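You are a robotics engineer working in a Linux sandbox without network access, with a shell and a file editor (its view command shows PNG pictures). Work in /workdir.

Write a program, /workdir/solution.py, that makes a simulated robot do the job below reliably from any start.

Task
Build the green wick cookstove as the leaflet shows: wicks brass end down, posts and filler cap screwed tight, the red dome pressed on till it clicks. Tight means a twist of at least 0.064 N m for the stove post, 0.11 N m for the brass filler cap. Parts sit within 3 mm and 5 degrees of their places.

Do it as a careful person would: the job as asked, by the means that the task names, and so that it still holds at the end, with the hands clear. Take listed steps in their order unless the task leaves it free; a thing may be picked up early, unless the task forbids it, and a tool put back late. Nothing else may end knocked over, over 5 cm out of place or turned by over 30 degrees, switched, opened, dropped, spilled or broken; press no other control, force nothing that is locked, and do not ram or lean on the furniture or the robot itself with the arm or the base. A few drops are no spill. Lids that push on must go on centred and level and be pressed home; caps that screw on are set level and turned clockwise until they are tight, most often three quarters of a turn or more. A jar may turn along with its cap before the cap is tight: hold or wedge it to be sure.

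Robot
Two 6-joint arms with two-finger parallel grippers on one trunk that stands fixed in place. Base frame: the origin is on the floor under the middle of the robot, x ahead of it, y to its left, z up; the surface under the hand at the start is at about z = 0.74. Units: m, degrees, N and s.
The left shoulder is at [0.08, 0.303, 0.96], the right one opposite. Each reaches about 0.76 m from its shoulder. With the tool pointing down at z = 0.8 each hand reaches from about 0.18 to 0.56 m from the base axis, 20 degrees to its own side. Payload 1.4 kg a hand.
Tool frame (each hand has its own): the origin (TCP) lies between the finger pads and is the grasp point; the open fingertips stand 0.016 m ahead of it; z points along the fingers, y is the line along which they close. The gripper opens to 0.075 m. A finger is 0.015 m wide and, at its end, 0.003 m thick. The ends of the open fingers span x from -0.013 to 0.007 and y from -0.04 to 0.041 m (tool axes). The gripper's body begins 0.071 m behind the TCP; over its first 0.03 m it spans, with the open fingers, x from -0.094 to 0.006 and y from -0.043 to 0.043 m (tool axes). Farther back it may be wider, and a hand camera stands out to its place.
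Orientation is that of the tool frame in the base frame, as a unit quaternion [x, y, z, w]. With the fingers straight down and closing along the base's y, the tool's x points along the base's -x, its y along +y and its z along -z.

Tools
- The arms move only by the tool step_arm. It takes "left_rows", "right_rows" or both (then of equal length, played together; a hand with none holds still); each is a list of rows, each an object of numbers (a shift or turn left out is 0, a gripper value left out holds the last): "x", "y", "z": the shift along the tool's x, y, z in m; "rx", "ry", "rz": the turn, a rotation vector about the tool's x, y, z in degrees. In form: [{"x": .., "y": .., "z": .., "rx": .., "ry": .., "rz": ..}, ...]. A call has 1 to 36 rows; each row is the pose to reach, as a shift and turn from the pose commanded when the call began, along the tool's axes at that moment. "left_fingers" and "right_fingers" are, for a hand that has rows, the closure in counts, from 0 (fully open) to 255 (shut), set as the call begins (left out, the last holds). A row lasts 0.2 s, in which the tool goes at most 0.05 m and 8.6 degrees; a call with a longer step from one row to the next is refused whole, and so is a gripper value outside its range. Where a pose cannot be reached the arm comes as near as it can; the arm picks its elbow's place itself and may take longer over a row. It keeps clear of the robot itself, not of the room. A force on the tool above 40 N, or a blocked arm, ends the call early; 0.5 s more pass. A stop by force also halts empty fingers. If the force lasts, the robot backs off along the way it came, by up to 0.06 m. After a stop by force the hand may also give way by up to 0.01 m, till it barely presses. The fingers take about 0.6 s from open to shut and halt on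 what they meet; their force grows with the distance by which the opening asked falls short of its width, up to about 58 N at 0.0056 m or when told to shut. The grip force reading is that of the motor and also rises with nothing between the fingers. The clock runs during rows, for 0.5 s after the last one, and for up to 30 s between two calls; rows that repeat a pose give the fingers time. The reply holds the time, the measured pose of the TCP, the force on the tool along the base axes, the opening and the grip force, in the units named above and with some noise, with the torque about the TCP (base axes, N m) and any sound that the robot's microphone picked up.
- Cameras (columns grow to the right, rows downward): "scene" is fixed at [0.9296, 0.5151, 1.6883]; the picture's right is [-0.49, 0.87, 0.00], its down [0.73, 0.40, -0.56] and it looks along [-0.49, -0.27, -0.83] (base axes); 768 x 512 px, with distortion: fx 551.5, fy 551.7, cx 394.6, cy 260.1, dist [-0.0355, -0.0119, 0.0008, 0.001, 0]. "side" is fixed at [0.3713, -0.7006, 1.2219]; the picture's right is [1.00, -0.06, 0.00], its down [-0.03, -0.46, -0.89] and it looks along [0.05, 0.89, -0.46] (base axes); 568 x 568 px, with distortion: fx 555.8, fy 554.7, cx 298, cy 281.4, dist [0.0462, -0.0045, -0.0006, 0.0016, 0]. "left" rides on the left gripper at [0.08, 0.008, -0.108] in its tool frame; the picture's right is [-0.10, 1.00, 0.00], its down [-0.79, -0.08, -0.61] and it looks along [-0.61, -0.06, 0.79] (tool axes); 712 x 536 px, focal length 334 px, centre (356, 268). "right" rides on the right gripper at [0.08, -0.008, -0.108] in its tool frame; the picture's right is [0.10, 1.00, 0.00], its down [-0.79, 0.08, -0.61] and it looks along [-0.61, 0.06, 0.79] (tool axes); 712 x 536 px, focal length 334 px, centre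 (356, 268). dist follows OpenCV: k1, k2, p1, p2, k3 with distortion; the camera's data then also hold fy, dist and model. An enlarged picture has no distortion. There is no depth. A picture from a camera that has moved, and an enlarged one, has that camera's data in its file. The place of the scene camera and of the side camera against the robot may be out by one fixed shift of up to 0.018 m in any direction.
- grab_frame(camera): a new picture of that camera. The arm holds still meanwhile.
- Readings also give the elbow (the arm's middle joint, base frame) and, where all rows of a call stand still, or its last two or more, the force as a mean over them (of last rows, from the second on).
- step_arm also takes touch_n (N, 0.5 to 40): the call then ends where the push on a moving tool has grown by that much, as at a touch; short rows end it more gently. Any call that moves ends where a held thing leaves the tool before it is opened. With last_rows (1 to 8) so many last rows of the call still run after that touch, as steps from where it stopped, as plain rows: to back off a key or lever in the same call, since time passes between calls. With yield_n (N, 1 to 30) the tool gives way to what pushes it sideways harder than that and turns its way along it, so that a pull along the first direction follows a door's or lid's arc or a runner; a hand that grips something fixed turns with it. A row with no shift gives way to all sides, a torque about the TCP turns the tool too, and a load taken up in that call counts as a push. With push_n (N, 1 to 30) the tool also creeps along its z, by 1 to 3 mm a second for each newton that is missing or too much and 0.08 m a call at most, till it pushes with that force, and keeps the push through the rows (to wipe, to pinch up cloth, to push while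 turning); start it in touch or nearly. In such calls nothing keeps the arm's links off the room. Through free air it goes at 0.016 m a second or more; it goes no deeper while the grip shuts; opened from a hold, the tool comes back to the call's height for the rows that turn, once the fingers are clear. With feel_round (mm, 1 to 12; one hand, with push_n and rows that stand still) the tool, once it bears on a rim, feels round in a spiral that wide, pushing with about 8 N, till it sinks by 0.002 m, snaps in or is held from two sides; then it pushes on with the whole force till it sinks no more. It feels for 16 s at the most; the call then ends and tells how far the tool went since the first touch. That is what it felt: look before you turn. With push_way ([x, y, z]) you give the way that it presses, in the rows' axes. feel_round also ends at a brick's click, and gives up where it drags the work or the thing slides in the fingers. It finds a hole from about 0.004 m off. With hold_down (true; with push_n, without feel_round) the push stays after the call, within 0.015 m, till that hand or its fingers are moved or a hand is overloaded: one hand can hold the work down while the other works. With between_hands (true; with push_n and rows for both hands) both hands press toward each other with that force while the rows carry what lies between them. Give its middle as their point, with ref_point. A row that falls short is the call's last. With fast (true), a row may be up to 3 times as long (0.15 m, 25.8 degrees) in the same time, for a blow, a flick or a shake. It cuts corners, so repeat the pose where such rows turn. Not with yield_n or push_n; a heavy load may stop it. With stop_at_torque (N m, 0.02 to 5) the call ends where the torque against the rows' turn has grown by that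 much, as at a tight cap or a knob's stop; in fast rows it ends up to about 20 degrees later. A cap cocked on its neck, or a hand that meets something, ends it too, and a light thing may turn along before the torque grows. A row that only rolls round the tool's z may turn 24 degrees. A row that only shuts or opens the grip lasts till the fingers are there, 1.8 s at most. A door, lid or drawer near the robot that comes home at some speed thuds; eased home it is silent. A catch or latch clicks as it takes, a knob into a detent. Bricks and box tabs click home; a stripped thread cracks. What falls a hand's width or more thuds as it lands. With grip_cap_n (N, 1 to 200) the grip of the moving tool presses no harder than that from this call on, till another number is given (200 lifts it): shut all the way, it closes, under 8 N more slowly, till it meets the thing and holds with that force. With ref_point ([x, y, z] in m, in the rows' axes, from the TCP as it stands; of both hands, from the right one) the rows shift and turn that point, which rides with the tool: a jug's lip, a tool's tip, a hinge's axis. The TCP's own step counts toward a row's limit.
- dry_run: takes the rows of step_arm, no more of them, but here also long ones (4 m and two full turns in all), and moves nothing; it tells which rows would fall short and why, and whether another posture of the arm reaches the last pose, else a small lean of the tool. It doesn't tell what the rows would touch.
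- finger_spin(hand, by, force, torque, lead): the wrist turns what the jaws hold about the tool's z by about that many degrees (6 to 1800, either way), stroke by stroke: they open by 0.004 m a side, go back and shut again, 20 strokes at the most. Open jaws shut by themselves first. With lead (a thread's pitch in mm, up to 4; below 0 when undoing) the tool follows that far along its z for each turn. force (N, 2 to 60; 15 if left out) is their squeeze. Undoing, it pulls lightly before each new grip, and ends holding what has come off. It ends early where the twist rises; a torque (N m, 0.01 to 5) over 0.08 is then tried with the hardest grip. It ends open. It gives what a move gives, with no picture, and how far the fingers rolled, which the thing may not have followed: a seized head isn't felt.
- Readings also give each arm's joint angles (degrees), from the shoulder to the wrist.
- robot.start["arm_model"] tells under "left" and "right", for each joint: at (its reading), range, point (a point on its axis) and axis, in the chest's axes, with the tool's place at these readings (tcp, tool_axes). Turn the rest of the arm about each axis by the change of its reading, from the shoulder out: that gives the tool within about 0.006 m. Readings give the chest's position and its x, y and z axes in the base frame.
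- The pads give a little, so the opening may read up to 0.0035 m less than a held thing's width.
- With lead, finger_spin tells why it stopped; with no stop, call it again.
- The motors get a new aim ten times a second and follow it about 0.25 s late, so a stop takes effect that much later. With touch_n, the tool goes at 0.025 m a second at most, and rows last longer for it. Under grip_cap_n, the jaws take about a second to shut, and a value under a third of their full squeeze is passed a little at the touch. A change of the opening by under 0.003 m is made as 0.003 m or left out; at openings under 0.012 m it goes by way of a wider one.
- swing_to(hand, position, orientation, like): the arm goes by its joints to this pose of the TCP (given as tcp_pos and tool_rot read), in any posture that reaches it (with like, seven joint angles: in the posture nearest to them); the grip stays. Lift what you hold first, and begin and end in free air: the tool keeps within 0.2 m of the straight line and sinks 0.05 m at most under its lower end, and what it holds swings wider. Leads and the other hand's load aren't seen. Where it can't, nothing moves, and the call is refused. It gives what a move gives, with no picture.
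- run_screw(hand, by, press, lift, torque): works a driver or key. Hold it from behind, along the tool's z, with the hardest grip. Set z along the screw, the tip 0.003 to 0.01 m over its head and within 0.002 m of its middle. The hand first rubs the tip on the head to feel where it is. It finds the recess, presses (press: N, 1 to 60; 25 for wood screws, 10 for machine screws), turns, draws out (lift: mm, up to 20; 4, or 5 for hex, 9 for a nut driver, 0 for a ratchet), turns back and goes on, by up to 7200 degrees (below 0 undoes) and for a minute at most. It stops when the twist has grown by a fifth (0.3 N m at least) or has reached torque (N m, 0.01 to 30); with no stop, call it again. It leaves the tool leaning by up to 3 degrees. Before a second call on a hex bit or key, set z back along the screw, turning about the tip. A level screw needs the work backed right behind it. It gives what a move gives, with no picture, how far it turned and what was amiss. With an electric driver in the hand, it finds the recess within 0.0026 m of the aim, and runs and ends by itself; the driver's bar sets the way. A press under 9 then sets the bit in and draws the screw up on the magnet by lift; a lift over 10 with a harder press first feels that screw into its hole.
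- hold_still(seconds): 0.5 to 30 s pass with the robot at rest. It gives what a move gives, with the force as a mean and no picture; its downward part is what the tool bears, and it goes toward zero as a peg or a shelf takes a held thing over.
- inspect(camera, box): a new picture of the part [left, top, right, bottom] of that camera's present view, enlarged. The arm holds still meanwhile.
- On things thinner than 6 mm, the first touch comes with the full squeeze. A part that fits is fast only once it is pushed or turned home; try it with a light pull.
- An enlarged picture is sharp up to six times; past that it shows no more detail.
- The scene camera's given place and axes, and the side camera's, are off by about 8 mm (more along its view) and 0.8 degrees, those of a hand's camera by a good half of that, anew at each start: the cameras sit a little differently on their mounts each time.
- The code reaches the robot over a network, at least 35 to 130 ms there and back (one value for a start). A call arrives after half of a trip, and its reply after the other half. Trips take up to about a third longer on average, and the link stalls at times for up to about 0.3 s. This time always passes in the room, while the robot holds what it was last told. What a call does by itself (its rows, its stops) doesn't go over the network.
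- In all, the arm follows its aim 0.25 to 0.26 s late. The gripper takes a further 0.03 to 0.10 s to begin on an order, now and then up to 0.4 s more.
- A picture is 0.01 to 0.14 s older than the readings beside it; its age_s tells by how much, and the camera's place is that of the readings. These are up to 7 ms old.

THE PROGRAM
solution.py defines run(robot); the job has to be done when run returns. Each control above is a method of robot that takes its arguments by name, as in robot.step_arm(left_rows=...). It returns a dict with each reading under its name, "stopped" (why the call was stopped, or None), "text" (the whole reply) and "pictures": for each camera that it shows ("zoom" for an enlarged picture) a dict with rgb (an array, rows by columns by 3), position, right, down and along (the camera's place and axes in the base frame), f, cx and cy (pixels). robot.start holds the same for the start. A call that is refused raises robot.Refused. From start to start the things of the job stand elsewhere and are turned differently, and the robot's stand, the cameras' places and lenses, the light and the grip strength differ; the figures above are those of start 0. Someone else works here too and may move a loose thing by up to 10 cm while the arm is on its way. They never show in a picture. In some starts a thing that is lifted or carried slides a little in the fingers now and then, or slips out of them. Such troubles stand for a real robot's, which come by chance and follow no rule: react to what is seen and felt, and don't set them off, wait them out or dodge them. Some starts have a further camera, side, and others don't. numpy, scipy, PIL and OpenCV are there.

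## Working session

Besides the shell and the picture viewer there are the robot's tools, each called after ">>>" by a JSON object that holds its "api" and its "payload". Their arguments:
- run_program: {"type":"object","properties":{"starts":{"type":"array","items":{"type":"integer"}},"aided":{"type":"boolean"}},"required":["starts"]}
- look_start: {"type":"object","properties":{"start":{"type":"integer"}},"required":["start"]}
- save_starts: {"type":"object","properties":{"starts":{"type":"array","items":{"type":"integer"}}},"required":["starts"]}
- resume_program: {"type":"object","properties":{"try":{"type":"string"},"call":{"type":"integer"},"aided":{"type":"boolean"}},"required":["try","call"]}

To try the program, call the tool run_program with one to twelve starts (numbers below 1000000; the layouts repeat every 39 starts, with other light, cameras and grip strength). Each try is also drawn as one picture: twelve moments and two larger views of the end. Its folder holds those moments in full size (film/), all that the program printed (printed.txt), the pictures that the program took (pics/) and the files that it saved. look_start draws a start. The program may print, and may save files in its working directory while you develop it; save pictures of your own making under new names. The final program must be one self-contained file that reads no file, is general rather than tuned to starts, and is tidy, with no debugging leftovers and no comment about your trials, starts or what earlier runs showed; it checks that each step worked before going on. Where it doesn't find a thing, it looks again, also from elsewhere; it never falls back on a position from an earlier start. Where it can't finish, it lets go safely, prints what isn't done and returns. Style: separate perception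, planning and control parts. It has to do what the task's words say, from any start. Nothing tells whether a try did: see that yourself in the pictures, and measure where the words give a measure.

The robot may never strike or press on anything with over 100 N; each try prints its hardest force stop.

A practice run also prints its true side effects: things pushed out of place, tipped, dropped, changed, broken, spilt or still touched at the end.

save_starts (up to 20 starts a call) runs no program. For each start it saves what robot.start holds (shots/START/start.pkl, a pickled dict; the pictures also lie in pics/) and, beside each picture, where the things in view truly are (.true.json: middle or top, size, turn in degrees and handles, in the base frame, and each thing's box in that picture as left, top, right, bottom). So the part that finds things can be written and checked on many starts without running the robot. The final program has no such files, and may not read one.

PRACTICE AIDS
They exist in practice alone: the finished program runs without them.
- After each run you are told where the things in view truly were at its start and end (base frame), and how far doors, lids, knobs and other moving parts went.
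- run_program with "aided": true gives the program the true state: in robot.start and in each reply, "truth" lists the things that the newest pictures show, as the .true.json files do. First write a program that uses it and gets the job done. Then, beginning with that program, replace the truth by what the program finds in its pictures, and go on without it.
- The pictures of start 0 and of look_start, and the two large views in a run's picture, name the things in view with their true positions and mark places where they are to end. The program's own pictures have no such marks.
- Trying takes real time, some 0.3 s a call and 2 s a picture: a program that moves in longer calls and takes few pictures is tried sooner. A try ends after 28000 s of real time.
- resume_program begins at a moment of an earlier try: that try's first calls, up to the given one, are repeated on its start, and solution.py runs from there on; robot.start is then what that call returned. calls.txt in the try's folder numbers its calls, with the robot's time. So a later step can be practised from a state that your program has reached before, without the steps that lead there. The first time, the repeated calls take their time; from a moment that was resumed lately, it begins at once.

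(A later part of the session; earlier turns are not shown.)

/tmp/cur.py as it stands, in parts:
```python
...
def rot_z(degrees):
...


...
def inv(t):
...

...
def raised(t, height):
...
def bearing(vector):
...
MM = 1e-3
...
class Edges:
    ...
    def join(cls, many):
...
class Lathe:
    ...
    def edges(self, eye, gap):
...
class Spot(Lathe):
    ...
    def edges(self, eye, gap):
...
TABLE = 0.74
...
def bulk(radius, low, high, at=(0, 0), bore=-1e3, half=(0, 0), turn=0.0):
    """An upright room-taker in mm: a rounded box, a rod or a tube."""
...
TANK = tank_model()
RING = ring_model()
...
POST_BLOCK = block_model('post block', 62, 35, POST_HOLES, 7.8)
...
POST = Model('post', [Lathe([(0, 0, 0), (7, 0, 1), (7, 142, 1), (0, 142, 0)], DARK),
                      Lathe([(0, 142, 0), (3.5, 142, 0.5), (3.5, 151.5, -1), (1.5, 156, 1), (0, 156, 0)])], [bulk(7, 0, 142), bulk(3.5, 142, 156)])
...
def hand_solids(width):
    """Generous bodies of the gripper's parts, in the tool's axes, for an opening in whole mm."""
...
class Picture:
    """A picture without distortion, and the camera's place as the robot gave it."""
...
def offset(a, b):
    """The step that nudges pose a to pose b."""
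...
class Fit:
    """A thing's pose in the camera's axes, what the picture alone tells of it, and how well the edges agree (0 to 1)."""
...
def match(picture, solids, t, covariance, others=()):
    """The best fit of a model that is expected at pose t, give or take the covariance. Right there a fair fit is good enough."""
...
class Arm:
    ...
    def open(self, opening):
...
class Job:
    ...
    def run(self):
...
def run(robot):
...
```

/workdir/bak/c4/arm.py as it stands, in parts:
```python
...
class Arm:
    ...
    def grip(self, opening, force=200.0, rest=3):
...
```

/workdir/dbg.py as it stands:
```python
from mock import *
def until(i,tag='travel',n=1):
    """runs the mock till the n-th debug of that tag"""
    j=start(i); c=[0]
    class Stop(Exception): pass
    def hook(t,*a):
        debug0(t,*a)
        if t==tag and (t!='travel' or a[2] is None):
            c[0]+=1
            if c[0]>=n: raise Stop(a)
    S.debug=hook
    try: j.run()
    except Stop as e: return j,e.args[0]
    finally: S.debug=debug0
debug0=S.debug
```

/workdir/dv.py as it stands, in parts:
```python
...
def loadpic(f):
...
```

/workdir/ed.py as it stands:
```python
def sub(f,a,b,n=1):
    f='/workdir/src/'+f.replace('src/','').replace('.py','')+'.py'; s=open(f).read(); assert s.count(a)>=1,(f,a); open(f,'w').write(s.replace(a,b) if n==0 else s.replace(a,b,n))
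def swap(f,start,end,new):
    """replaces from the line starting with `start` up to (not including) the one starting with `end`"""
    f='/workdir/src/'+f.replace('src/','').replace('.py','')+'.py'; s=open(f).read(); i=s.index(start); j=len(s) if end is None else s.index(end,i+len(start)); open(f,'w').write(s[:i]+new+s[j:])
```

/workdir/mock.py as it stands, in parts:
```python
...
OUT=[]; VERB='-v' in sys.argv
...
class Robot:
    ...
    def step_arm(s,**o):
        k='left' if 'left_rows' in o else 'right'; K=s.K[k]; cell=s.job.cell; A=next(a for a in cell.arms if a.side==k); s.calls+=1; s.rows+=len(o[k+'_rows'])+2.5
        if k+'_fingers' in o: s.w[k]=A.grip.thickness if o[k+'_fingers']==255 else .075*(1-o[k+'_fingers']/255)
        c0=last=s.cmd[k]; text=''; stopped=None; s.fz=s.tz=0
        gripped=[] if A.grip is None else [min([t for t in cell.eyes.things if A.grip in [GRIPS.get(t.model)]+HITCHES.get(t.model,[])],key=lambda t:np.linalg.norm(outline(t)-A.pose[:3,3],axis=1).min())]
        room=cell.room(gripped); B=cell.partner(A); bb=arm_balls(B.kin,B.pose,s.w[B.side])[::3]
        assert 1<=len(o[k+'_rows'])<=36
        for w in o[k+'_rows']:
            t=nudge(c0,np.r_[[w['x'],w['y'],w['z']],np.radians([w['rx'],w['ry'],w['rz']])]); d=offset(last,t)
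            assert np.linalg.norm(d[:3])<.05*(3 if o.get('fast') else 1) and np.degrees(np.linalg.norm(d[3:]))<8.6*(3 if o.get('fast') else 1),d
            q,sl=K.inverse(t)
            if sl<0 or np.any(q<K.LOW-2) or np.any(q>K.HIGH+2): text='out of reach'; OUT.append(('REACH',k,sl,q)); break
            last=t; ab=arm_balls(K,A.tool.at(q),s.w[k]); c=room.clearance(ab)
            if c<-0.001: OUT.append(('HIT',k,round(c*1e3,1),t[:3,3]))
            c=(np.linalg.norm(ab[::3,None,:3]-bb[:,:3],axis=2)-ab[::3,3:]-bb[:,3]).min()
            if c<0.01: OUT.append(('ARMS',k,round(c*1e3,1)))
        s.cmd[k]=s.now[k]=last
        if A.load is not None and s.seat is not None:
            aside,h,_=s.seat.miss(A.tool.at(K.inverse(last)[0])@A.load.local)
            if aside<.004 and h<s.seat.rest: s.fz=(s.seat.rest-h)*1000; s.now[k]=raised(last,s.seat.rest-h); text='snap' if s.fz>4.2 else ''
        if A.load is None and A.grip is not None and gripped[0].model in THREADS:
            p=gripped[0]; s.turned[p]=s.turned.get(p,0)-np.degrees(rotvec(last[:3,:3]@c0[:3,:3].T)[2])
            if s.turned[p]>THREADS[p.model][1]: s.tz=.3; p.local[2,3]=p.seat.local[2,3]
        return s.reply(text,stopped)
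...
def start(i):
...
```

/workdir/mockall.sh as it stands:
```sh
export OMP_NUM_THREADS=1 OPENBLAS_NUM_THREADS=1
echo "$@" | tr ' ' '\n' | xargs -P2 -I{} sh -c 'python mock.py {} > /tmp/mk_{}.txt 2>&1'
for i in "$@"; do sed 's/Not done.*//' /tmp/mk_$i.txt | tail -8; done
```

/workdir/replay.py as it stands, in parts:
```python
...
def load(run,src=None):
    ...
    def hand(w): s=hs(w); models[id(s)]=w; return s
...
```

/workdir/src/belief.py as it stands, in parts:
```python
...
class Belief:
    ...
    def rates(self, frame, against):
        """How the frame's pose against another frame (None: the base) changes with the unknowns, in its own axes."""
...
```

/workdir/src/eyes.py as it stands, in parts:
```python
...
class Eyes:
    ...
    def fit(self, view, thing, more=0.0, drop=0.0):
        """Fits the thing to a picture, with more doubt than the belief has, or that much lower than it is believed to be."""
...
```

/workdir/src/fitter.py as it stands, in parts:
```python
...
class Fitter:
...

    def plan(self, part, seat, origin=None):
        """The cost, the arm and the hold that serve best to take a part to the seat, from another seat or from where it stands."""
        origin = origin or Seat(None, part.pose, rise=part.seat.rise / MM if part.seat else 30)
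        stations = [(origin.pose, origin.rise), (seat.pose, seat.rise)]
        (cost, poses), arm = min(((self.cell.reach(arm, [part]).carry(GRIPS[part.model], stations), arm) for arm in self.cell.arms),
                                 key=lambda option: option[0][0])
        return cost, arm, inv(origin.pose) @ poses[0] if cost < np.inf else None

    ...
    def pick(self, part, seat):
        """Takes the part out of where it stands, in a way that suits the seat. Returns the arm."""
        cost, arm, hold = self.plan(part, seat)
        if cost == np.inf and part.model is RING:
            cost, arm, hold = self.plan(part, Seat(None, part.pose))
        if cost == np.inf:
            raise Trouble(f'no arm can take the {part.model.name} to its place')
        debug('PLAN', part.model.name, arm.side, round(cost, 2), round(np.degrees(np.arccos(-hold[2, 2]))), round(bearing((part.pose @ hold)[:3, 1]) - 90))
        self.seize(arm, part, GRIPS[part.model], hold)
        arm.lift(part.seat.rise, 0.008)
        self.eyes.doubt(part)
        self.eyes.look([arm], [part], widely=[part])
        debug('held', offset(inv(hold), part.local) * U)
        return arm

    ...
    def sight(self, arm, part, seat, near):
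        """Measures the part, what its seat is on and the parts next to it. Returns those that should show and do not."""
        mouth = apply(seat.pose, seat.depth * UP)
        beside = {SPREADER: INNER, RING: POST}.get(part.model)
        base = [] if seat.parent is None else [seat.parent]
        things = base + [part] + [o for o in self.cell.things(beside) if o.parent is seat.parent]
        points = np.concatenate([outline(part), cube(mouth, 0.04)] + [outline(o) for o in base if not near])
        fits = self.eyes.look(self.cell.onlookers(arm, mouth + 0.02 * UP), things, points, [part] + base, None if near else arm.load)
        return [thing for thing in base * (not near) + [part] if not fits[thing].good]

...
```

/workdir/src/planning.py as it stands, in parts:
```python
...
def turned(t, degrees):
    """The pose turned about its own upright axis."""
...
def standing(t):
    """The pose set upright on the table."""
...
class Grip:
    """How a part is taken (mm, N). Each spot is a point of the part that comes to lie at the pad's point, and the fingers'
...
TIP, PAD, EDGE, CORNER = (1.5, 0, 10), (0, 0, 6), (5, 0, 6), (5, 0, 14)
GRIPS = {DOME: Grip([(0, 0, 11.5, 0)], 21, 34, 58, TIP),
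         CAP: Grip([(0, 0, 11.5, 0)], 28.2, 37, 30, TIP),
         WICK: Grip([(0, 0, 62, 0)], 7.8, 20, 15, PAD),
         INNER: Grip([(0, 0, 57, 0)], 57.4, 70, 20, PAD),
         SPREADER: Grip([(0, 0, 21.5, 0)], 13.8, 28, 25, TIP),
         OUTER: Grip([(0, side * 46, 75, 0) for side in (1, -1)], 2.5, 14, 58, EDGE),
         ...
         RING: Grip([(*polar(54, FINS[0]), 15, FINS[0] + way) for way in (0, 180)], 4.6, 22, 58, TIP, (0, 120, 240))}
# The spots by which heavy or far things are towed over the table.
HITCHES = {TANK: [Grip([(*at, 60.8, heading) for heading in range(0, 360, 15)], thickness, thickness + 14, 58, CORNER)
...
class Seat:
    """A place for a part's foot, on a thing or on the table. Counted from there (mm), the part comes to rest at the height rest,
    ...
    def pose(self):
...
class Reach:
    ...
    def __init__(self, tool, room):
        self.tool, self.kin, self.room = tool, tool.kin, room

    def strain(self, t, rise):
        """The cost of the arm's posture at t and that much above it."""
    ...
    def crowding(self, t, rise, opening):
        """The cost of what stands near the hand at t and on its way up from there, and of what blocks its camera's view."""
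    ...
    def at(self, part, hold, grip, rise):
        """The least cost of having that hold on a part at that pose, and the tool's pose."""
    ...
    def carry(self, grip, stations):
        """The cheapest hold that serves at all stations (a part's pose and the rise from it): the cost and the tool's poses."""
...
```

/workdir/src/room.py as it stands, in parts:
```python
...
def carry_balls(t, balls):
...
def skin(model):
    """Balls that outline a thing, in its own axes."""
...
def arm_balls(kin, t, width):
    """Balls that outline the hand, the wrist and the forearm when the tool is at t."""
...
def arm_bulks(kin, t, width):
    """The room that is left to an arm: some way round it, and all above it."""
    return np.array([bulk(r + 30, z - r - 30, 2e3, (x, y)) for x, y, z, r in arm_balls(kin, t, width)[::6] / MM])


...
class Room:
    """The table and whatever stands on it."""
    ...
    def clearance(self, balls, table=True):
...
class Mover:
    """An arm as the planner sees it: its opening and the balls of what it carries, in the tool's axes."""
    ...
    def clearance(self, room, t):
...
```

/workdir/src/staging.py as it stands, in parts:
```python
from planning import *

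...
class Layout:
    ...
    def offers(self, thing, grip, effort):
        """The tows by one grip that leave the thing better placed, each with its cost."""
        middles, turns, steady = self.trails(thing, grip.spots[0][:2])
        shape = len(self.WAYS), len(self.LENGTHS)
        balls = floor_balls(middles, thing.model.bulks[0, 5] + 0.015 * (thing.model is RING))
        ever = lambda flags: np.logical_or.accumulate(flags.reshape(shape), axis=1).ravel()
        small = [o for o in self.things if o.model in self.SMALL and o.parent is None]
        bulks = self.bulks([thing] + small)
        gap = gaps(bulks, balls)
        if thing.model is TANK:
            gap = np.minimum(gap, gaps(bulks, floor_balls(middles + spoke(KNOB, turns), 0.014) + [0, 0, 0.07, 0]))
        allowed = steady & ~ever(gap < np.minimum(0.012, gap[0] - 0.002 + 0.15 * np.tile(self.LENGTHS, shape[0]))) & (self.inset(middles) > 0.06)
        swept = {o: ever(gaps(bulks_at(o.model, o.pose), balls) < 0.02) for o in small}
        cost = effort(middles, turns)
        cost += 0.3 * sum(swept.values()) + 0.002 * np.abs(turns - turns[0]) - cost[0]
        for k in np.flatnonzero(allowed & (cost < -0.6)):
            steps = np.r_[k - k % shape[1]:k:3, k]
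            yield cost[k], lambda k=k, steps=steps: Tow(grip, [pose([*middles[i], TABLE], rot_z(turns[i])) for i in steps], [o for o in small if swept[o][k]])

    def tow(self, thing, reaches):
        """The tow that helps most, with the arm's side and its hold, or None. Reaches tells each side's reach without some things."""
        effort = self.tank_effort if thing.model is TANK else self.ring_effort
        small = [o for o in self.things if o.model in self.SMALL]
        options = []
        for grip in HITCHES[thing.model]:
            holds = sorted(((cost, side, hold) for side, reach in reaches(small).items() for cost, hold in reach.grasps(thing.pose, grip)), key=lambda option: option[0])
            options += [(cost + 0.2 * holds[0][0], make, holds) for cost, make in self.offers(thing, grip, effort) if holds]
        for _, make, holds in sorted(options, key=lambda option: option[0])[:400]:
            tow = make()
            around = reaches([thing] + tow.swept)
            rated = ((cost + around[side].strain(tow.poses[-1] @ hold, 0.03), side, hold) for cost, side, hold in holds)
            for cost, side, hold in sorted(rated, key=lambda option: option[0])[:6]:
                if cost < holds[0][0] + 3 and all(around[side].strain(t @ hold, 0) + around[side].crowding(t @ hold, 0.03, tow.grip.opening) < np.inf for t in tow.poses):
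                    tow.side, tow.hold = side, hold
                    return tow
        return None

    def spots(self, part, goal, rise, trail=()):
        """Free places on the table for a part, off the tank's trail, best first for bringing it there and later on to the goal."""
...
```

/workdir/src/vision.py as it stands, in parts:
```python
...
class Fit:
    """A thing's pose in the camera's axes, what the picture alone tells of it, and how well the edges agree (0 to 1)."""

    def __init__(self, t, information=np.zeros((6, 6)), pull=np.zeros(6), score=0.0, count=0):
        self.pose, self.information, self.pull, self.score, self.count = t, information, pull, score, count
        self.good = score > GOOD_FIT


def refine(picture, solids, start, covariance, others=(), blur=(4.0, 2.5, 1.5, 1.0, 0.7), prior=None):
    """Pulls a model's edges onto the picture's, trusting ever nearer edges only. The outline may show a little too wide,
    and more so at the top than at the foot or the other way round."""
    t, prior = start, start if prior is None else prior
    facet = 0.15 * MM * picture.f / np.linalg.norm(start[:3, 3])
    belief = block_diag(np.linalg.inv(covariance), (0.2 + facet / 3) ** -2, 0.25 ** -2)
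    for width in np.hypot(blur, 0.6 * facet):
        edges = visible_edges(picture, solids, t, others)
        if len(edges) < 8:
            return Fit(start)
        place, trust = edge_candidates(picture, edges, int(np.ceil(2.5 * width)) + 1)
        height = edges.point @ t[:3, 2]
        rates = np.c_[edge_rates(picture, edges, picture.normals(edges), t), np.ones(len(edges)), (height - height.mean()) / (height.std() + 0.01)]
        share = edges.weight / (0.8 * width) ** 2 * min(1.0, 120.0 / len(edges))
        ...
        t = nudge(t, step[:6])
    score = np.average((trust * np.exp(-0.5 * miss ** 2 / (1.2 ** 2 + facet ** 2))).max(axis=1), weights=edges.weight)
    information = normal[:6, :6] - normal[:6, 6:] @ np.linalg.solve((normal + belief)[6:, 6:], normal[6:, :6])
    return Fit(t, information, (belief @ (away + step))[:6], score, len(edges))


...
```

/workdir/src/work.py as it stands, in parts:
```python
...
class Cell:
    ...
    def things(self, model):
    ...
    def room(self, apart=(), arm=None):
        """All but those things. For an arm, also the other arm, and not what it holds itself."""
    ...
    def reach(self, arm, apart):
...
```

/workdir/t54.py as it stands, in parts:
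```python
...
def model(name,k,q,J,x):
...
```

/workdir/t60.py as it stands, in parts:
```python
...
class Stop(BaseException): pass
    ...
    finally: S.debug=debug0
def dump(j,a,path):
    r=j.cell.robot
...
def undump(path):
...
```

```bash
cd /workdir && export OMP_NUM_THREADS=1; (python t60.py 21 TROUBLE & python t60.py 31 TROUBLE; wait); cat > t64.py <<'E'
from t60 import *
j,a=undump('/tmp/st31.pkl'); cell=j.cell
print([(o.model.name,(o.pose[:3,3]*1e3).round(),round(bearing(o.pose[:3,0]))) for o in cell.eyes.things if o.model in (TANK,RING)])
part=cell.things(RING)[0]; seat=j.seats[RING][0]; giver=cell.arms[1]; self=cell.reach(giver,[part]); other=cell.reach(cell.arms[0],[part]); grip=GRIPS[RING]
holds = [(cost + lean / 40, turned(np.eye(4), turn) @ hold) for lean in (20, 28, 36, 48) for hold in grip.holds(lean) for cost in [other.at(seat.pose, hold, grip, seat.rise)[0]] if cost < np.inf for turn in grip.turns]
print([round(h[0],2) for h in holds]); options=[]
for x, y, z, turn in itertools.product((0.36, 0.42, 0.48), (-0.12, -0.04, 0.04), (0.12, 0.19, 0.26), range(0, 360, 20)):
    place = pose([x, y, TABLE + z], rot_z(turn))
    cost = self.strain(place @ inv(part.local), 0.05) + 3 * z - 3 * x
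    if cost < 1 and self.room.clearance(carry_balls(place, skin(part.model))) > 0.025:
        options += [(cost + more + other.strain(place @ hold, 0.07), place, hold) for more, hold in holds]
options=sorted([o for o in options if o[0]<np.inf],key=lambda o:o[0]); print(len(options)); R=[]
for cost,place,hold in options:
    mine, its = place @ inv(part.local), place @ hold
    beside = Room([arm_bulks(self.kin, mine, grip.opening)])
    R.append((cost,*place[:3,3],bearing(mine[:3,1])-90,bearing(its[:3,1])-90,np.degrees(np.arccos(-its[2,2])),self.crowding(mine, 0.05, grip.opening),other.crowding(its, 0.07, 0.05),*[Mover(other.tool, 0.05).clearance(beside, raised(its, height)) for height in (0, 0.07)]))
R=np.array(R); print(R[np.argsort(-R[:,-2])[:12]])
j,a=undump('/tmp/st21.pkl'); cell=j.cell
for arm in cell.arms: print(arm.side,arm.pose[:3,3],bearing(arm.pose[:3,1])-90,np.degrees(np.arccos(-arm.pose[2,2])),arm.watching,arm.load and arm.load.model.name)
E
python t64.py
```

```text
[('tank', array([524., 159., 740.]), -1), ('pot ring', array([ 668., -207.,  770.]), 111)]
[np.float64(0.66), np.float64(0.66), np.float64(0.66), np.float64(0.87), np.float64(0.87), np.float64(0.87), np.float64(1.98), np.float64(1.98), np.float64(1.98), np.float64(1.1), np.float64(1.1), np.float64(1.1), np.float64(2.79), np.float64(2.79), np.float64(2.79), np.float64(1.46), np.float64(1.46), np.float64(1.46)]
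386
[[   4.95     0.42    -0.04     0.86    70.    -110.      48.       0.006      inf   -0.04    -0.04 ]
 [   4.871    0.42    -0.12     0.86    70.    -110.      48.       0.006    1.39    -0.04    -0.04 ]
 [   4.74     0.36     0.04     1.      90.     -90.      48.       0.006    0.006   -0.04    -0.04 ]
 [   4.838    0.36    -0.04     0.93    70.    -110.      48.       0.006    0.055   -0.04    -0.04 ]
 [   4.605    0.36    -0.12     0.93    70.    -110.      48.       0.006    0.041   -0.04    -0.04 ]
 [   4.6      0.48    -0.04     0.86    90.     -90.      48.       0.006      inf   -0.04    -0.04 ]
 [   4.619    0.36    -0.04     0.86    70.    -110.      48.       0.006      inf   -0.04    -0.04 ]
 [   4.354    0.36    -0.12     0.86    70.    -110.      48.       0.006    0.13    -0.04    -0.04 ]
 [   4.303    0.42    -0.04     0.86    90.     -90.      48.       0.006    0.103   -0.04    -0.04 ]
 [   3.926    0.36    -0.04     0.86    90.     -90.      48.       0.006    0.026   -0.04    -0.04 ]
 [   4.138    0.36    -0.04     0.93    90.     -90.      48.       0.006    0.006   -0.04    -0.04 ]
 [   3.346    0.36    -0.04     0.93    90.     -90.      36.       0.006    0.006   -0.047   -0.047]]Traceback (most recent call last):
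  File "/workdir/t64.py", line 18, in <module>
    j,a=undump('/tmp/st21.pkl'); cell=j.cell
        ~~~~~~^^^^^^^^^^^^^^^^^
  File "/workdir/t60.py", line 23, in undump
    return Un(open(path,'rb')).load()
           ~~~~~~~~~~~~~~~~~~~~~~~~^^
  File "/tmp/mock_9369.py", line 1882, in __init__
    super().__init__(f'the {thing.model.name} is not where it should be')
                            ^^^^^^^^^^^
AttributeError: 'str' object has no attribute 'model'
```

```bash
cd /workdir && export OMP_NUM_THREADS=1; sed -i 's/dump(j,a,/dump(j,tuple(x for x in a if not isinstance(x,Exception)),/' t60.py; sed -i 's/^def dump(j,tuple(x for x in a if not isinstance(x,Exception)),/def dump(j,a,/' t60.py; sed -i "s/OUT.append(('HIT',k,round(c\*1e3,1),t\[:3,3\]))/OUT.append(('HIT',k,round(c*1e3,1),t[:3,3])); S.debug('HIT',k,t)/" mock.py; (python t60.py 21 TROUBLE & python t60.py 34 HIT; wait); cat > t65.py <<'E'
from t60 import *
j,a=undump('/tmp/st31.pkl'); cell=j.cell; part=cell.things(RING)[0]; print(inv(part.local)[:3,3],inv(part.local)[:3,2])
R=cell.reach(cell.arms[1],[part])
for lean in range(12,60,4): print(lean,[round(R.at(standing(part.pose),h,GRIPS[RING],.03)[0],2) for h in GRIPS[RING].holds(lean)])
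for i in (21,34):
  j,a=undump('/tmp/st%d.pkl'%i); cell=j.cell; print(i,a, len(j.done))
  print([(o.model.name,(o.pose[:3,3]*1e3).round(),round(bearing(o.pose[:3,0]))) for o in cell.eyes.things if o.model in (TANK,RING,POST,POST_BLOCK)])
  for arm in cell.arms: print(arm.side,arm.pose[:3,3],bearing(arm.pose[:3,1])-90,np.degrees(np.arccos(-arm.pose[2,2])),arm.watching,arm.load and arm.load.model.name,arm.grip,arm.width)
E
python t65.py
```

```text
[-0.    -0.048  0.023] [-0.    -0.743 -0.669]
12 [inf, inf]
16 [inf, inf]
20 [inf, inf]
24 [inf, inf]
28 [inf, inf]
32 [inf, np.float64(1.92)]
36 [inf, np.float64(1.63)]
40 [inf, np.float64(1.7)]
44 [np.float64(1.53), np.float64(1.94)]
48 [np.float64(0.29), np.float64(2.56)]
52 [np.float64(0.46), np.float64(2.76)]
56 [inf, inf]
21 () 17
[('tank', array([518., 138., 740.]), -107), ('pot ring', array([518., 138., 997.]), 13), ('post block', array([ 463., -147.,  740.]), -94), ('post', array([454.,  78., 795.]), -77), ('post', array([603., 113., 795.]), -47), ('post', array([499., 224., 795.]), -47)]
left [0.461 0.156 1.02 ] -16.90670224747103 48.000000000000064 None pot ring <sol.Grip object at 0x7f9e07dc5150> 0.0046
right [0.394 0.02  1.07 ] 43.701643998765604 54.99999999999998 [0.518 0.138 0.971] None None 0.02205882352941176
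34 ('right', array([[-0.852, -0.291,  0.434,  0.509],
       [-0.26 ,  0.957,  0.132, -0.102],
       [-0.454,  0.   , -0.891,  0.77 ],
       [ 0.   ,  0.   ,  0.   ,  1.   ]])) 13
[('tank', array([482., 229., 740.]), -101), ('pot ring', array([ 621., -106.,  740.]), 50), ('post block', array([411., -80., 740.]), -93), ('post', array([413., -34., 748.]), -93), ('post', array([411., -80., 748.]), -93), ('post', array([ 409., -126.,  748.]), -93)]
left [0.27 0.56 1.06] 45.000000000000085 29.999999999999964 None None None 0.014117647058823528
right [ 0.531 -0.139  0.77 ] 31.98801916379813 27.00000000000001 None None None 0.02588235294117647
```

```bash
cd /workdir && export OMP_NUM_THREADS=1; cat > t66.py <<'E'
from t60 import *
import traceback
j=start(34)
def hook(t,*a):
    debug0(t,*a)
    if t=='HIT':
        print([ (f.name,f.lineno) for f in traceback.extract_stack()[-12:]]); print(OUT[-6:]); dump(j,(),'/tmp/st34.pkl'); raise Stop()
S.debug=hook
try: j.run()
except Stop: pass
E
python t66.py
```

```text
[('run', 2376), ('assemble', 2343), ('tow_ring', 2325), ('persist', 2185), ('<lambda>', 2325), ('draw_near', 2311), ('tow', 1987), ('follow', 1505), ('<genexpr>', 1505), ('play', 1481), ('step_arm', 48), ('hook', 7)]
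[('PLAN', 'outer sleeve', 'left', np.float64(9.25), 64, 37), ('PLAN', 'outer sleeve', 'left', np.float64(0.45), 20, 50), ('TOW', 'pot ring', 'right', array([-81.,  47.]), 51, [(array([ 0.749, -0.063]), 83), (array([ 0.621, -0.106]), 50)]), ('TOWED', array([ 0., -0.,  0.,  0.,  0., -0.]), array([ 0.621, -0.106]), 50), ('TOW', 'pot ring', 'right', array([-81.,  47.]), 27, [(array([ 0.621, -0.106]), 50), (array([ 0.596, -0.087]), 29)]), ('HIT', 'right', np.float64(-12.3), array([ 0.509, -0.102,  0.77 ]))]
Stopped because generator raised StopIteration. Not done: post, post, post, heat shield, pot ring
```

```bash
cd /workdir && python - <<'E'
from ed import *
sub('staging','steps = np.r_[k - k % shape[1]:k:3, k]','steps = range(k - k % shape[1], k + 1)')
sub('staging','''                if cost < holds[0][0] + 3 and all(around[side].strain(t @ hold, 0) + around[side].crowding(t @ hold, 0.03, tow.grip.opening) < np.inf for t in tow.poses):
''','''                costs = (around[side].strain(t @ hold, 0) + around[side].crowding(t @ hold, 0.03, tow.grip.opening) for t in tow.poses[::-4] + tow.poses)
                if cost < holds[0][0] + 3 and np.inf not in costs:
''')
sub('fitter','''        return [thing for thing in base * (not near) + [part] if not fits[thing].good]''','''        seat_shows = near or any(fits[thing].good for thing in things if thing is not part)
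        return base * (not seat_shows) + [part] * (not fits[part].good)''')
sub('fitter','''    def plan(self, part, seat, origin=None):''','''    def plan(self, part, seat, origin=None, grip=None):''')
sub('fitter','carry(GRIPS[part.model], stations), arm) for','carry(grip or GRIPS[part.model], stations), arm) for')
sub('fitter','self.plan(part, Seat(None, part.pose))','self.plan(part, Seat(None, part.pose), grip=PASSING_GRIP)')
sub('planning','''# The spots by which heavy''','''# The ring's grip from outside, which leaves its other fins free for the other hand.
PASSING_GRIP = Grip(GRIPS[RING].spots[1:], 4.6, 22, 58, TIP, GRIPS[RING].turns)
# The spots by which heavy''')
E
time sh mockall.sh 31 34 21 26
```

```text
Stopped because the pot ring cannot be passed to the other hand. 
31 (31) done 17 tank 524 159 -1 in 87 tow t31t27p43p43p43  stage sdspp lean spL16/L20 doR36/L24 caR32 wi24 iL36 oL68/L24 poR32/L16/R32/L32/R32 shL36 riR36 twist 14/70 14/120 34/70 14/120 calls 886 pics 292 1224s cpu 108
      5 x TROUBLE the pot ring cannot be passed to the other hand
34 (34) done 18 tank 482 229 -101 in 106 tow t19p51p19p47  stage ssr lean spL20/L20 doR40 caL28 wi20 iL20 oL64/L20 poL28/L24/L16 shL28 riR24/L24 twist 29/120 14/120 19/120 14/120 calls 752 pics 263 1100s cpu 62
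21 (21) done 18 tank 518 138 -107 in 92 tow t23p51p27p19p19  stage sspsr lean spL24/L24 doR32 caL24 wi24 iL20 oL48/L32 poR28/L16/L40/R28 shL48/L32 riR32/L48 twist 29/120 14/120 34/55 14/120 calls 873 pics 295 1194s cpu 69
26 (26) done 18 tank 431 124 -114 in 110 tow t19p27  stage sdc lean spL16/L16 doR16/R24 caL20/L20 wi20 iL16 oL36 poL28/L24/R20 shL32 riL28 twist 29/120 14/120 14/120 14/120 calls 721 pics 260 1042s cpu 54
real	2m43.109s
user	4m49.764s
sys	0m1.665s
```

```bash
cd /workdir && export OMP_NUM_THREADS=1; python t60.py 31 TROUBLE; sed -i '/st21/,$d' t64.py; python t64.py
```

```text
[('tank', array([524., 159., 740.]), -1), ('pot ring', array([ 668., -207.,  770.]), 111)]
[np.float64(0.66), np.float64(0.66), np.float64(0.66), np.float64(0.87), np.float64(0.87), np.float64(0.87), np.float64(1.98), np.float64(1.98), np.float64(1.98), np.float64(1.1), np.float64(1.1), np.float64(1.1), np.float64(2.79), np.float64(2.79), np.float64(2.79), np.float64(1.46), np.float64(1.46), np.float64(1.46)]
339
[[  1.911   0.36   -0.12    0.86   30.    -90.     48.      0.04    0.006  -0.004  -0.004]
 [  2.007   0.42   -0.12    0.86   30.    -90.     48.      0.006     inf  -0.004  -0.004]
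 [  2.124   0.36   -0.12    0.93   30.    -90.     48.      0.006   0.006  -0.004  -0.004]
 [  2.113   0.48   -0.12    0.86   30.    -90.     48.      0.006     inf  -0.004  -0.004]
 [  2.352   0.36   -0.12    1.     30.    -90.     48.      0.006   0.006  -0.004  -0.004]
 [  2.229   0.42   -0.12    0.93   30.    -90.     48.      0.006   0.129  -0.004  -0.004]
 [  1.311   0.36   -0.04    0.86   50.    -70.     48.      0.006   0.006  -0.004  -0.004]
 [  3.902   0.42    0.04    1.     30.    -90.     48.      0.006   0.006  -0.004  -0.004]
 [  1.735   0.36   -0.04    1.     50.    -70.     48.      0.006   0.006  -0.004  -0.004]
 [  1.722   0.48   -0.04    0.93   50.    -70.     48.      0.006   0.017  -0.004  -0.004]
 [  1.968   0.48   -0.04    1.     50.    -70.     48.      0.006   0.006  -0.004  -0.004]
 [  1.747   0.42    0.04    1.     70.    -50.     48.      0.006   0.006  -0.004  -0.004]]
```

```bash
cd /workdir && python - <<'E'
from ed import *
sub('room','''    return np.array([bulk(r + 30, z - r - 30, 2e3, (x, y)) for x, y, z, r in arm_balls(kin, t, width)[::6] / MM])''',
'''    return np.array([bulk(17 + 1.3 * r, z - r - 30, 2e3, (x, y)) for x, y, z, r in arm_balls(kin, t, width)[::5] / MM])''')
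E
export OMP_NUM_THREADS=1; python t64.py | tail -12 | head -5; sed -i 's/self.room = tool, tool.kin, room/self.room = tool, tool.kin, room/' src/planning.py; time sh mockall.sh 31 70
```

```text
[[  1.911   0.36   -0.12    0.86   30.    -90.     48.      0.04    0.006   0.008   0.008]
 [  2.007   0.42   -0.12    0.86   30.    -90.     48.      0.006     inf   0.008   0.008]
 [  2.113   0.48   -0.12    0.86   30.    -90.     48.      0.006     inf   0.008   0.008]
 [  2.124   0.36   -0.12    0.93   30.    -90.     48.      0.006   0.006   0.008   0.008]
 [  2.352   0.36   -0.12    1.     30.    -90.     48.      0.006   0.006   0.008   0.008]
31 (31) done 18 tank 524 159 -1 in 87 tow t31t27p43p43p43 HANDOVER stage sdspp lean spL16/L20 doR36/L24 caR32 wi24 iL36 oL68/L24 poR32/L16/R32/L32/R32 shL36 riR36 twist 14/70 14/120 34/70 14/120 calls 882 pics 292 1220s cpu 106
70 (31) done 18 tank 524 159 -1 in 87 tow t31t27p43p43p43 HANDOVER stage sdspp lean spL16/L20 doR36/L24 caR32 wi24 iL36 oL72/L24 poR32/L20/R32/L32/R32 shL40 riR36 twist 14/70 14/120 34/70 14/120 calls 874 pics 292 1223s cpu 108
real	1m48.533s
user	3m32.204s
sys	0m0.904s
```

```bash
cd /workdir && cat > t67.py <<'E'
from dv import *
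from eyes import *
import collections,time
np.set_printoptions(precision=2,suppress=True,linewidth=200)
M={m.name:m for m in globals().copy().values() if isinstance(m,Model)}
for run in sys.argv[1:]:
    G=collections.defaultdict(list)
    for d in pickle.load(open(run+'/fits.pkl','rb')):
        if d['held'] and len([e for e in G[d['n']] if e['file']==d['file']])==0: G[d['n']].append(d)
    cnt=collections.Counter()
    for n,D in G.items():
        if len(D)<2 or D[0]['cov'][2,2]<.9e-6: continue
        name=D[0]['name']; cnt[name]+=1
        if cnt[name]>3: continue
        m=M[name]; P=[(Picture(loadpic(d['file'])),[(M[k].solids if isinstance(k,str) else hand_solids(k),p) for k,p in d['others']],d) for d in D]
        out=[]; t0=time.time()
        for up in (0,7,12,18):
            trials=[[match(pic,m.solids,d['t']@pose([0,0,(up-drop)*1e-3]),d['cov'],o) for pic,o,d in P] for drop in (0,7,14,21,28)]
            gain = lambda fits: sum(fit.score - first.score for fit, first in zip(fits, trials[0]) if min(fit.count, first.count) > 20)
            fits=max(trials,key=gain); k=max((0,1),key=lambda k:fits[k].information[2,2])
            drop=-offset(D[k]['t']@pose([0,0,up*1e-3]),fits[k].pose)[2]*1e3
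            out.append('up%d: gain %.2f drop %.1f s%.2f v%d'%(up,gain(fits),drop,fits[k].score,k))
        print(n,'%-14s'%name,' | '.join(out),'%.1fs'%((time.time()-t0)/4),flush=True)
E
export OMP_NUM_THREADS=1; (python t67.py runs/029_start3 > /tmp/a.txt & python t67.py runs/029_start4 runs/032_start6 > /tmp/b.txt; wait); cat /tmp/a.txt /tmp/b.txt
```

```text
45 red dome       up0: gain 0.00 drop 0.5 s0.86 v0 | up7: gain 0.00 drop 7.2 s0.86 v0 | up12: gain 0.52 drop 12.3 s0.86 v0 | up18: gain 0.51 drop 18.3 s0.86 v0 0.6s
74 filler cap     up0: gain 0.01 drop 0.8 s0.91 v0 | up7: gain 0.04 drop 7.8 s0.91 v0 | up12: gain 0.26 drop 12.4 s0.92 v0 | up18: gain 0.22 drop 18.5 s0.91 v0 0.6s
118 red dome       up0: gain 0.00 drop 0.7 s0.82 v0 | up7: gain 0.03 drop 7.7 s0.82 v0 | up12: gain 0.60 drop 12.9 s0.82 v0 | up18: gain 0.59 drop 19.0 s0.82 v0 0.4s
159 filler cap     up0: gain 0.00 drop -0.0 s0.83 v0 | up7: gain 0.04 drop 7.0 s0.83 v0 | up12: gain 0.43 drop 11.5 s0.84 v0 | up18: gain 0.41 drop 17.5 s0.83 v0 0.4s
252 wick           up0: gain 0.00 drop -0.5 s0.80 v1 | up7: gain 0.18 drop 6.5 s0.80 v1 | up12: gain 0.18 drop 11.9 s0.79 v1 | up18: gain 0.27 drop 18.1 s0.79 v1 0.6s
284 wick           up0: gain 0.00 drop -0.8 s0.81 v1 | up7: gain 0.08 drop 6.2 s0.81 v1 | up12: gain 0.26 drop 11.7 s0.83 v1 | up18: gain 0.38 drop 17.9 s0.83 v1 0.6s
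312 wick           up0: gain 0.00 drop -0.7 s0.90 v1 | up7: gain 0.15 drop 6.3 s0.90 v1 | up12: gain 0.25 drop 11.6 s0.90 v1 | up18: gain 0.28 drop 17.7 s0.90 v1 0.6s
502 inner sleeve   up0: gain 0.00 drop 0.0 s0.72 v0 | up7: gain 0.00 drop 7.0 s0.72 v0 | up12: gain 0.70 drop 12.0 s0.73 v0 | up18: gain 0.62 drop 18.0 s0.73 v0 0.9s
533 flame spreader up0: gain 0.00 drop -0.1 s0.77 v0 | up7: gain 0.01 drop 6.9 s0.77 v0 | up12: gain 0.44 drop 11.9 s0.77 v0 | up18: gain 0.95 drop 17.8 s0.77 v0 0.8s
564 outer sleeve   up0: gain 0.00 drop 0.1 s0.81 v0 | up7: gain 0.06 drop 7.1 s0.81 v0 | up12: gain 0.32 drop 12.1 s0.81 v0 | up18: gain 0.90 drop 18.1 s0.81 v0 1.3s
601 post           up0: gain 0.01 drop 5.7 s0.97 v0 | up7: gain 0.01 drop 12.7 s0.97 v0 | up12: gain 0.00 drop 14.2 s0.97 v0 | up18: gain 0.07 drop 20.9 s0.97 v0 0.8s
607 post           up0: gain 0.00 drop 6.6 s0.94 v0 | up7: gain 0.04 drop 13.6 s0.94 v0 | up12: gain 0.04 drop 14.3 s0.94 v0 | up18: gain 0.04 drop 21.2 s0.94 v0 0.6s
748 post           up0: gain 0.00 drop 3.0 s0.78 v1 | up7: gain 0.00 drop 10.0 s0.78 v1 | up12: gain 0.09 drop 13.3 s0.78 v1 | up18: gain 0.13 drop 19.6 s0.78 v1 0.6s
980 heat shield    up0: gain 0.03 drop 0.2 s0.71 v0 | up7: gain 0.03 drop 7.2 s0.71 v0 | up12: gain 0.68 drop 12.2 s0.72 v0 | up18: gain 0.64 drop 18.2 s0.72 v0 1.7s
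1012 pot ring       up0: gain 0.00 drop 0.2 s0.88 v0 | up7: gain 0.00 drop 7.2 s0.88 v0 | up12: gain 0.00 drop 12.2 s0.88 v0 | up18: gain 0.67 drop 18.2 s0.88 v0 2.8s
47 flame spreader up0: gain 0.00 drop -2.7 s0.75 v1 | up7: gain 0.30 drop 4.3 s0.75 v1 | up12: gain 0.54 drop 9.3 s0.75 v1 | up18: gain 0.55 drop 15.3 s0.75 v1 1.3s
96 red dome       up0: gain 0.00 drop 0.6 s0.88 v0 | up7: gain 0.00 drop 7.6 s0.88 v0 | up12: gain 0.64 drop 12.6 s0.88 v0 | up18: gain 0.69 drop 18.7 s0.88 v0 0.4s
131 filler cap     up0: gain 0.03 drop 1.2 s0.81 v0 | up7: gain 0.03 drop 8.2 s0.81 v0 | up12: gain 0.80 drop 12.6 s0.80 v0 | up18: gain 0.42 drop 19.6 s0.81 v0 0.4s
226 wick           up0: gain 0.00 drop -0.6 s0.85 v1 | up7: gain 0.04 drop 6.4 s0.85 v1 | up12: gain 0.19 drop 11.8 s0.85 v1 | up18: gain 0.31 drop 18.0 s0.87 v1 0.6s
259 wick           up0: gain 0.00 drop -0.5 s0.84 v1 | up7: gain 0.01 drop 6.5 s0.84 v1 | up12: gain 0.27 drop 11.8 s0.84 v1 | up18: gain 0.40 drop 16.9 s0.85 v1 0.6s
290 wick           up0: gain 0.00 drop -1.3 s0.76 v1 | up7: gain 0.03 drop 5.7 s0.76 v1 | up12: gain 0.22 drop 11.1 s0.76 v1 | up18: gain 0.35 drop 17.3 s0.77 v1 0.7s
468 inner sleeve   up0: gain 0.00 drop -0.0 s0.70 v0 | up7: gain 0.00 drop 7.0 s0.70 v0 | up12: gain 0.76 drop 12.0 s0.70 v0 | up18: gain 0.81 drop 18.0 s0.70 v0 0.9s
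500 flame spreader up0: gain 0.00 drop 0.0 s0.77 v0 | up7: gain 0.01 drop 7.0 s0.77 v0 | up12: gain 0.73 drop 12.0 s0.77 v0 | up18: gain 0.84 drop 18.0 s0.77 v0 0.8s
530 outer sleeve   up0: gain 0.00 drop 0.1 s0.77 v0 | up7: gain 0.13 drop 7.1 s0.77 v0 | up12: gain 0.59 drop 12.1 s0.77 v0 | up18: gain 1.16 drop 18.1 s0.77 v0 1.4s
568 post           up0: gain 0.00 drop 3.2 s0.94 v1 | up7: gain 0.01 drop 10.2 s0.94 v1 | up12: gain 0.08 drop 15.7 s0.94 v1 | up18: gain 0.12 drop 20.3 s0.94 v1 0.6s
574 post           up0: gain 0.00 drop -1.2 s0.91 v1 | up7: gain 0.10 drop 5.8 s0.91 v1 | up12: gain 0.11 drop 11.7 s0.90 v1 | up18: gain 0.11 drop 15.2 s0.90 v1 0.6s
47 inner sleeve   up0: gain 0.00 drop 0.2 s0.73 v0 | up7: gain 0.00 drop 7.2 s0.73 v0 | up12: gain 0.84 drop 12.2 s0.73 v0 | up18: gain 0.94 drop 18.2 s0.73 v0 0.9s
81 outer sleeve   up0: gain 0.00 drop 0.4 s0.81 v0 | up7: gain 0.00 drop 7.4 s0.81 v0 | up12: gain 0.96 drop 12.4 s0.81 v0 | up18: gain 0.95 drop 18.4 s0.81 v0 1.2s
116 post           up0: gain 0.00 drop 8.4 s0.94 v0 | up7: gain 0.03 drop 15.4 s0.94 v0 | up12: gain 0.03 drop 16.4 s0.93 v0 | up18: gain 0.05 drop 23.1 s0.93 v0 0.8s
122 post           up0: gain 0.00 drop 1.8 s0.89 v0 | up7: gain 0.05 drop 8.8 s0.89 v0 | up12: gain 0.03 drop 15.5 s0.89 v0 | up18: gain 0.03 drop 8.5 s0.86 v0 0.6s
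130 post           up0: gain 0.00 drop 1.2 s0.88 v0 | up7: gain 0.03 drop 8.2 s0.88 v0 | up12: gain 0.02 drop 8.8 s0.87 v0 | up18: gain 0.08 drop 22.8 s0.87 v0 0.5s
186 heat shield    up0: gain 0.00 drop 0.5 s0.80 v0 | up7: gain 0.00 drop 7.5 s0.82 v0 | up12: gain 0.00 drop 12.5 s0.83 v0 | up18: gain 1.01 drop 18.5 s0.82 v0 1.5s
```

```bash
cd /workdir && python - <<'E'
from ed import *
sub('vision','''    score = np.average((trust * np.exp(-0.5 * miss ** 2 / (1.2 ** 2 + facet ** 2))).max(axis=1), weights=edges.weight)
''','''    agreement = (trust * np.exp(-0.5 * miss ** 2 / (1.2 ** 2 + facet ** 2))).max(axis=1)
    score, ends = (np.average(agreement, weights=edges.weight * more) for more in (1, np.abs(rates[:, 2]) + 1e-3))
''')
sub('vision','return Fit(t, information, (belief @ (away + step))[:6], score, len(edges))','return Fit(t, information, (belief @ (away + step))[:6], score, len(edges), ends)')
sub('vision','''and how well the edges agree (0 to 1)."""

    def __init__(self, t, information=np.zeros((6, 6)), pull=np.zeros(6), score=0.0, count=0):
        self.pose, self.information, self.pull, self.score, self.count = t, information, pull, score, count
''','''and how well the edges agree (0 to 1): all of them
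    (score), and those that tell the thing's height (ends)."""

    def __init__(self, t, information=np.zeros((6, 6)), pull=np.zeros(6), score=0.0, count=0, ends=0.0):
        self.pose, self.information, self.pull, self.score, self.count, self.ends = t, information, pull, score, count, ends
''')
s=open('t67.py').read()
s=s.replace("sum(fit.score - first.score","sum(fit.ends - first.ends").replace("key=lambda k:fits[k].information[2,2]","key=lambda k:fits[k].ends").replace("s%.2f v%d'%(up,gain(fits),drop,fits[k].score,k)","e%.2f/%.2f'%(up,gain(fits),drop,fits[0].ends,fits[1].ends)").replace("cnt[name]>3","cnt[name]>(9 if name=='post' else 1)")
open('t67.py','w').write(s)
E
export OMP_NUM_THREADS=1; (python t67.py runs/029_start3 runs/032_start12 > /tmp/a.txt & python t67.py runs/029_start4 runs/032_start6 > /tmp/b.txt; wait); cat /tmp/a.txt /tmp/b.txt
```

```text
45 red dome       up0: gain 0.00 drop -6.4 e0.86/0.91 | up7: gain 0.00 drop 0.2 e0.87/0.91 | up12: gain 0.54 drop 5.3 e0.86/0.91 | up18: gain 0.53 drop 11.3 e0.87/0.92 0.6s
74 filler cap     up0: gain 0.01 drop -10.0 e0.92/0.95 | up7: gain 0.02 drop -3.0 e0.92/0.95 | up12: gain 0.22 drop 2.0 e0.93/0.95 | up18: gain 0.19 drop 8.1 e0.92/0.95 0.6s
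252 wick           up0: gain 0.00 drop -0.5 e0.78/0.85 | up7: gain 1.14 drop 6.5 e0.78/0.85 | up12: gain 1.06 drop 10.6 e0.80/0.84 | up18: gain 1.24 drop 16.8 e0.80/0.84 0.6s
502 inner sleeve   up0: gain 0.00 drop -0.5 e0.74/0.80 | up7: gain 0.00 drop 6.5 e0.74/0.80 | up12: gain 1.02 drop 11.5 e0.75/0.80 | up18: gain 0.86 drop 17.3 e0.74/0.80 0.9s
533 flame spreader up0: gain 0.00 drop -0.1 e0.76/0.63 | up7: gain 0.01 drop 6.9 e0.76/0.63 | up12: gain 0.45 drop 11.9 e0.76/0.63 | up18: gain 0.92 drop 17.8 e0.76/0.63 0.8s
564 outer sleeve   up0: gain 0.00 drop 0.1 e0.85/0.84 | up7: gain 0.10 drop 7.1 e0.85/0.84 | up12: gain 0.58 drop 12.1 e0.85/0.84 | up18: gain 1.27 drop 18.1 e0.85/0.83 1.4s
601 post           up0: gain 0.00 drop 5.7 e0.98/0.98 | up7: gain 0.00 drop 12.7 e0.98/0.98 | up12: gain 0.00 drop 14.2 e0.98/0.98 | up18: gain 0.83 drop 20.9 e0.98/0.98 0.8s
607 post           up0: gain 0.01 drop 7.0 e0.92/0.98 | up7: gain 0.70 drop 14.0 e0.92/0.98 | up12: gain 0.78 drop 7.0 e0.92/0.97 | up18: gain 0.76 drop 14.0 e0.92/0.97 0.5s
748 post           up0: gain 0.00 drop 1.0 e0.96/0.94 | up7: gain 0.00 drop 8.0 e0.96/0.94 | up12: gain 0.80 drop 14.5 e0.97/0.94 | up18: gain 1.49 drop 21.3 e0.97/0.94 0.6s
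860 post           up0: gain 0.00 drop 2.4 e0.90/0.84 | up7: gain 0.00 drop 3.8 e0.91/0.85 | up12: gain 1.36 drop 10.4 e0.91/0.85 | up18: gain 1.45 drop 17.2 e0.91/0.85 0.8s
980 heat shield    up0: gain 0.00 drop 1.0 e0.74/0.80 | up7: gain 0.00 drop 7.9 e0.76/0.79 | up12: gain 0.91 drop 12.9 e0.75/0.79 | up18: gain 0.88 drop 18.9 e0.75/0.79 1.7s
1012 pot ring       up0: gain 0.00 drop 0.2 e0.88/0.73 | up7: gain 0.00 drop 7.2 e0.88/0.73 | up12: gain 0.00 drop 12.2 e0.88/0.73 | up18: gain 0.67 drop 18.2 e0.88/0.73 2.7s
47 inner sleeve   up0: gain 0.00 drop -0.0 e0.78/0.78 | up7: gain 0.00 drop 7.0 e0.78/0.78 | up12: gain 1.11 drop 11.9 e0.78/0.78 | up18: gain 1.10 drop 17.9 e0.78/0.78 0.8s
86 outer sleeve   up0: gain 0.00 drop -0.3 e0.77/0.78 | up7: gain 0.00 drop 6.7 e0.77/0.77 | up12: gain 0.15 drop 11.8 e0.76/0.78 | up18: gain 0.86 drop 17.7 e0.77/0.78 1.4s
123 post           up0: gain 0.00 drop 8.4 e0.82/0.99 | up7: gain 0.78 drop 15.4 e0.82/0.99 | up12: gain 0.76 drop 20.9 e0.81/0.99 | up18: gain 1.48 drop 23.2 e0.82/0.98 0.6s
129 post           up0: gain 0.00 drop -0.8 e0.95/0.97 | up7: gain 0.58 drop 6.2 e0.95/0.97 | up12: gain 0.61 drop 12.0 e0.94/0.97 | up18: gain 0.76 drop 18.3 e0.95/0.96 0.6s
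137 post           up0: gain 0.00 drop 0.0 e0.94/0.91 | up7: gain 0.44 drop 7.0 e0.94/0.91 | up12: gain 0.74 drop 14.0 e0.93/0.91 | up18: gain 0.66 drop 21.0 e0.93/0.90 0.5s
144 post           up0: gain 0.00 drop 7.1 e0.93/0.92 | up7: gain 0.00 drop 14.1 e0.93/0.92 | up12: gain 0.03 drop 7.1 e0.93/0.91 | up18: gain 0.61 drop 8.5 e0.93/0.94 0.6s
47 flame spreader up0: gain 0.00 drop -2.7 e0.59/0.73 | up7: gain 0.31 drop 4.3 e0.59/0.73 | up12: gain 0.56 drop 9.3 e0.59/0.73 | up18: gain 0.57 drop 15.3 e0.59/0.73 1.3s
96 red dome       up0: gain 0.00 drop -0.4 e0.87/0.94 | up7: gain 0.00 drop 6.6 e0.87/0.94 | up12: gain 0.69 drop 12.0 e0.87/0.93 | up18: gain 0.70 drop 18.1 e0.87/0.94 0.4s
131 filler cap     up0: gain 0.04 drop 1.1 e0.83/0.85 | up7: gain 0.05 drop 8.1 e0.83/0.85 | up12: gain 1.09 drop 12.3 e0.82/0.83 | up18: gain 0.46 drop 19.6 e0.83/0.07 0.4s
226 wick           up0: gain 0.00 drop 0.2 e0.89/0.81 | up7: gain 0.30 drop 7.2 e0.89/0.81 | up12: gain 0.93 drop 12.8 e0.88/0.82 | up18: gain 1.45 drop 19.2 e0.88/0.82 0.6s
468 inner sleeve   up0: gain 0.02 drop -0.9 e0.75/0.88 | up7: gain 0.02 drop 6.1 e0.75/0.88 | up12: gain 1.02 drop 10.9 e0.72/0.88 | up18: gain 1.10 drop 16.9 e0.72/0.88 0.9s
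530 outer sleeve   up0: gain 0.00 drop -1.5 e0.79/0.87 | up7: gain 0.12 drop 5.5 e0.79/0.87 | up12: gain 0.58 drop 10.5 e0.79/0.87 | up18: gain 1.33 drop 16.4 e0.79/0.88 1.5s
568 post           up0: gain 0.01 drop 13.7 e0.97/0.96 | up7: gain 0.00 drop 3.9 e0.97/0.96 | up12: gain 0.74 drop 27.3 e0.97/0.96 | up18: gain 1.32 drop 11.9 e0.98/0.96 0.6s
574 post           up0: gain 0.00 drop -1.2 e0.82/0.88 | up7: gain 1.32 drop 5.8 e0.82/0.88 | up12: gain 1.35 drop 11.7 e0.82/0.88 | up18: gain 1.39 drop 15.2 e0.81/0.88 0.6s
47 inner sleeve   up0: gain 0.03 drop -1.3 e0.81/0.86 | up7: gain 0.03 drop 5.7 e0.81/0.86 | up12: gain 1.28 drop 10.7 e0.78/0.86 | up18: gain 1.25 drop 16.7 e0.78/0.86 0.8s
81 outer sleeve   up0: gain 0.00 drop -0.9 e0.81/0.94 | up7: gain 0.00 drop 6.1 e0.81/0.94 | up12: gain 1.36 drop 11.1 e0.81/0.94 | up18: gain 1.30 drop 17.1 e0.81/0.94 1.2s
116 post           up0: gain 0.27 drop 7.2 e0.76/0.91 | up7: gain 0.62 drop 14.2 e0.76/0.91 | up12: gain 0.36 drop 21.2 e0.51/0.91 | up18: gain 0.43 drop 28.6 e0.75/0.73 0.7s
122 post           up0: gain 0.00 drop 0.0 e0.68/0.94 | up7: gain 0.56 drop 7.0 e0.68/0.94 | up12: gain 0.51 drop 14.0 e0.71/0.96 | up18: gain 0.59 drop 21.0 e0.72/0.93 0.6s
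130 post           up0: gain 0.00 drop -0.3 e0.68/0.98 | up7: gain 0.59 drop 6.7 e0.68/0.98 | up12: gain 0.52 drop 13.7 e0.71/0.95 | up18: gain 0.51 drop 13.7 e0.65/0.95 0.5s
143 post           up0: gain 0.21 drop 5.8 e0.90/0.60 | up7: gain 0.00 drop 0.3 e0.67/0.94 | up12: gain 0.63 drop 7.3 e0.74/0.96 | up18: gain 0.51 drop 14.3 e0.68/0.94 0.7s
148 post           up0: gain 0.00 drop -0.0 e0.57/0.91 | up7: gain 0.39 drop 7.0 e0.57/0.91 | up12: gain 0.00 drop -0.0 e0.18/0.91 | up18: gain 0.16 drop 13.9 e0.24/0.93 0.6s
156 post           up0: gain 0.68 drop 3.7 e0.36/0.67 | up7: gain 0.00 drop -0.2 e0.16/0.88 | up12: gain 0.12 drop 15.5 e0.41/0.67 | up18: gain 0.09 drop 21.6 e0.42/0.66 0.6s
186 heat shield    up0: gain 0.00 drop 0.5 e0.78/0.75 | up7: gain 0.00 drop 7.5 e0.81/0.75 | up12: gain 0.00 drop 12.5 e0.82/0.76 | up18: gain 1.14 drop 18.5 e0.82/0.76 1.4s
```

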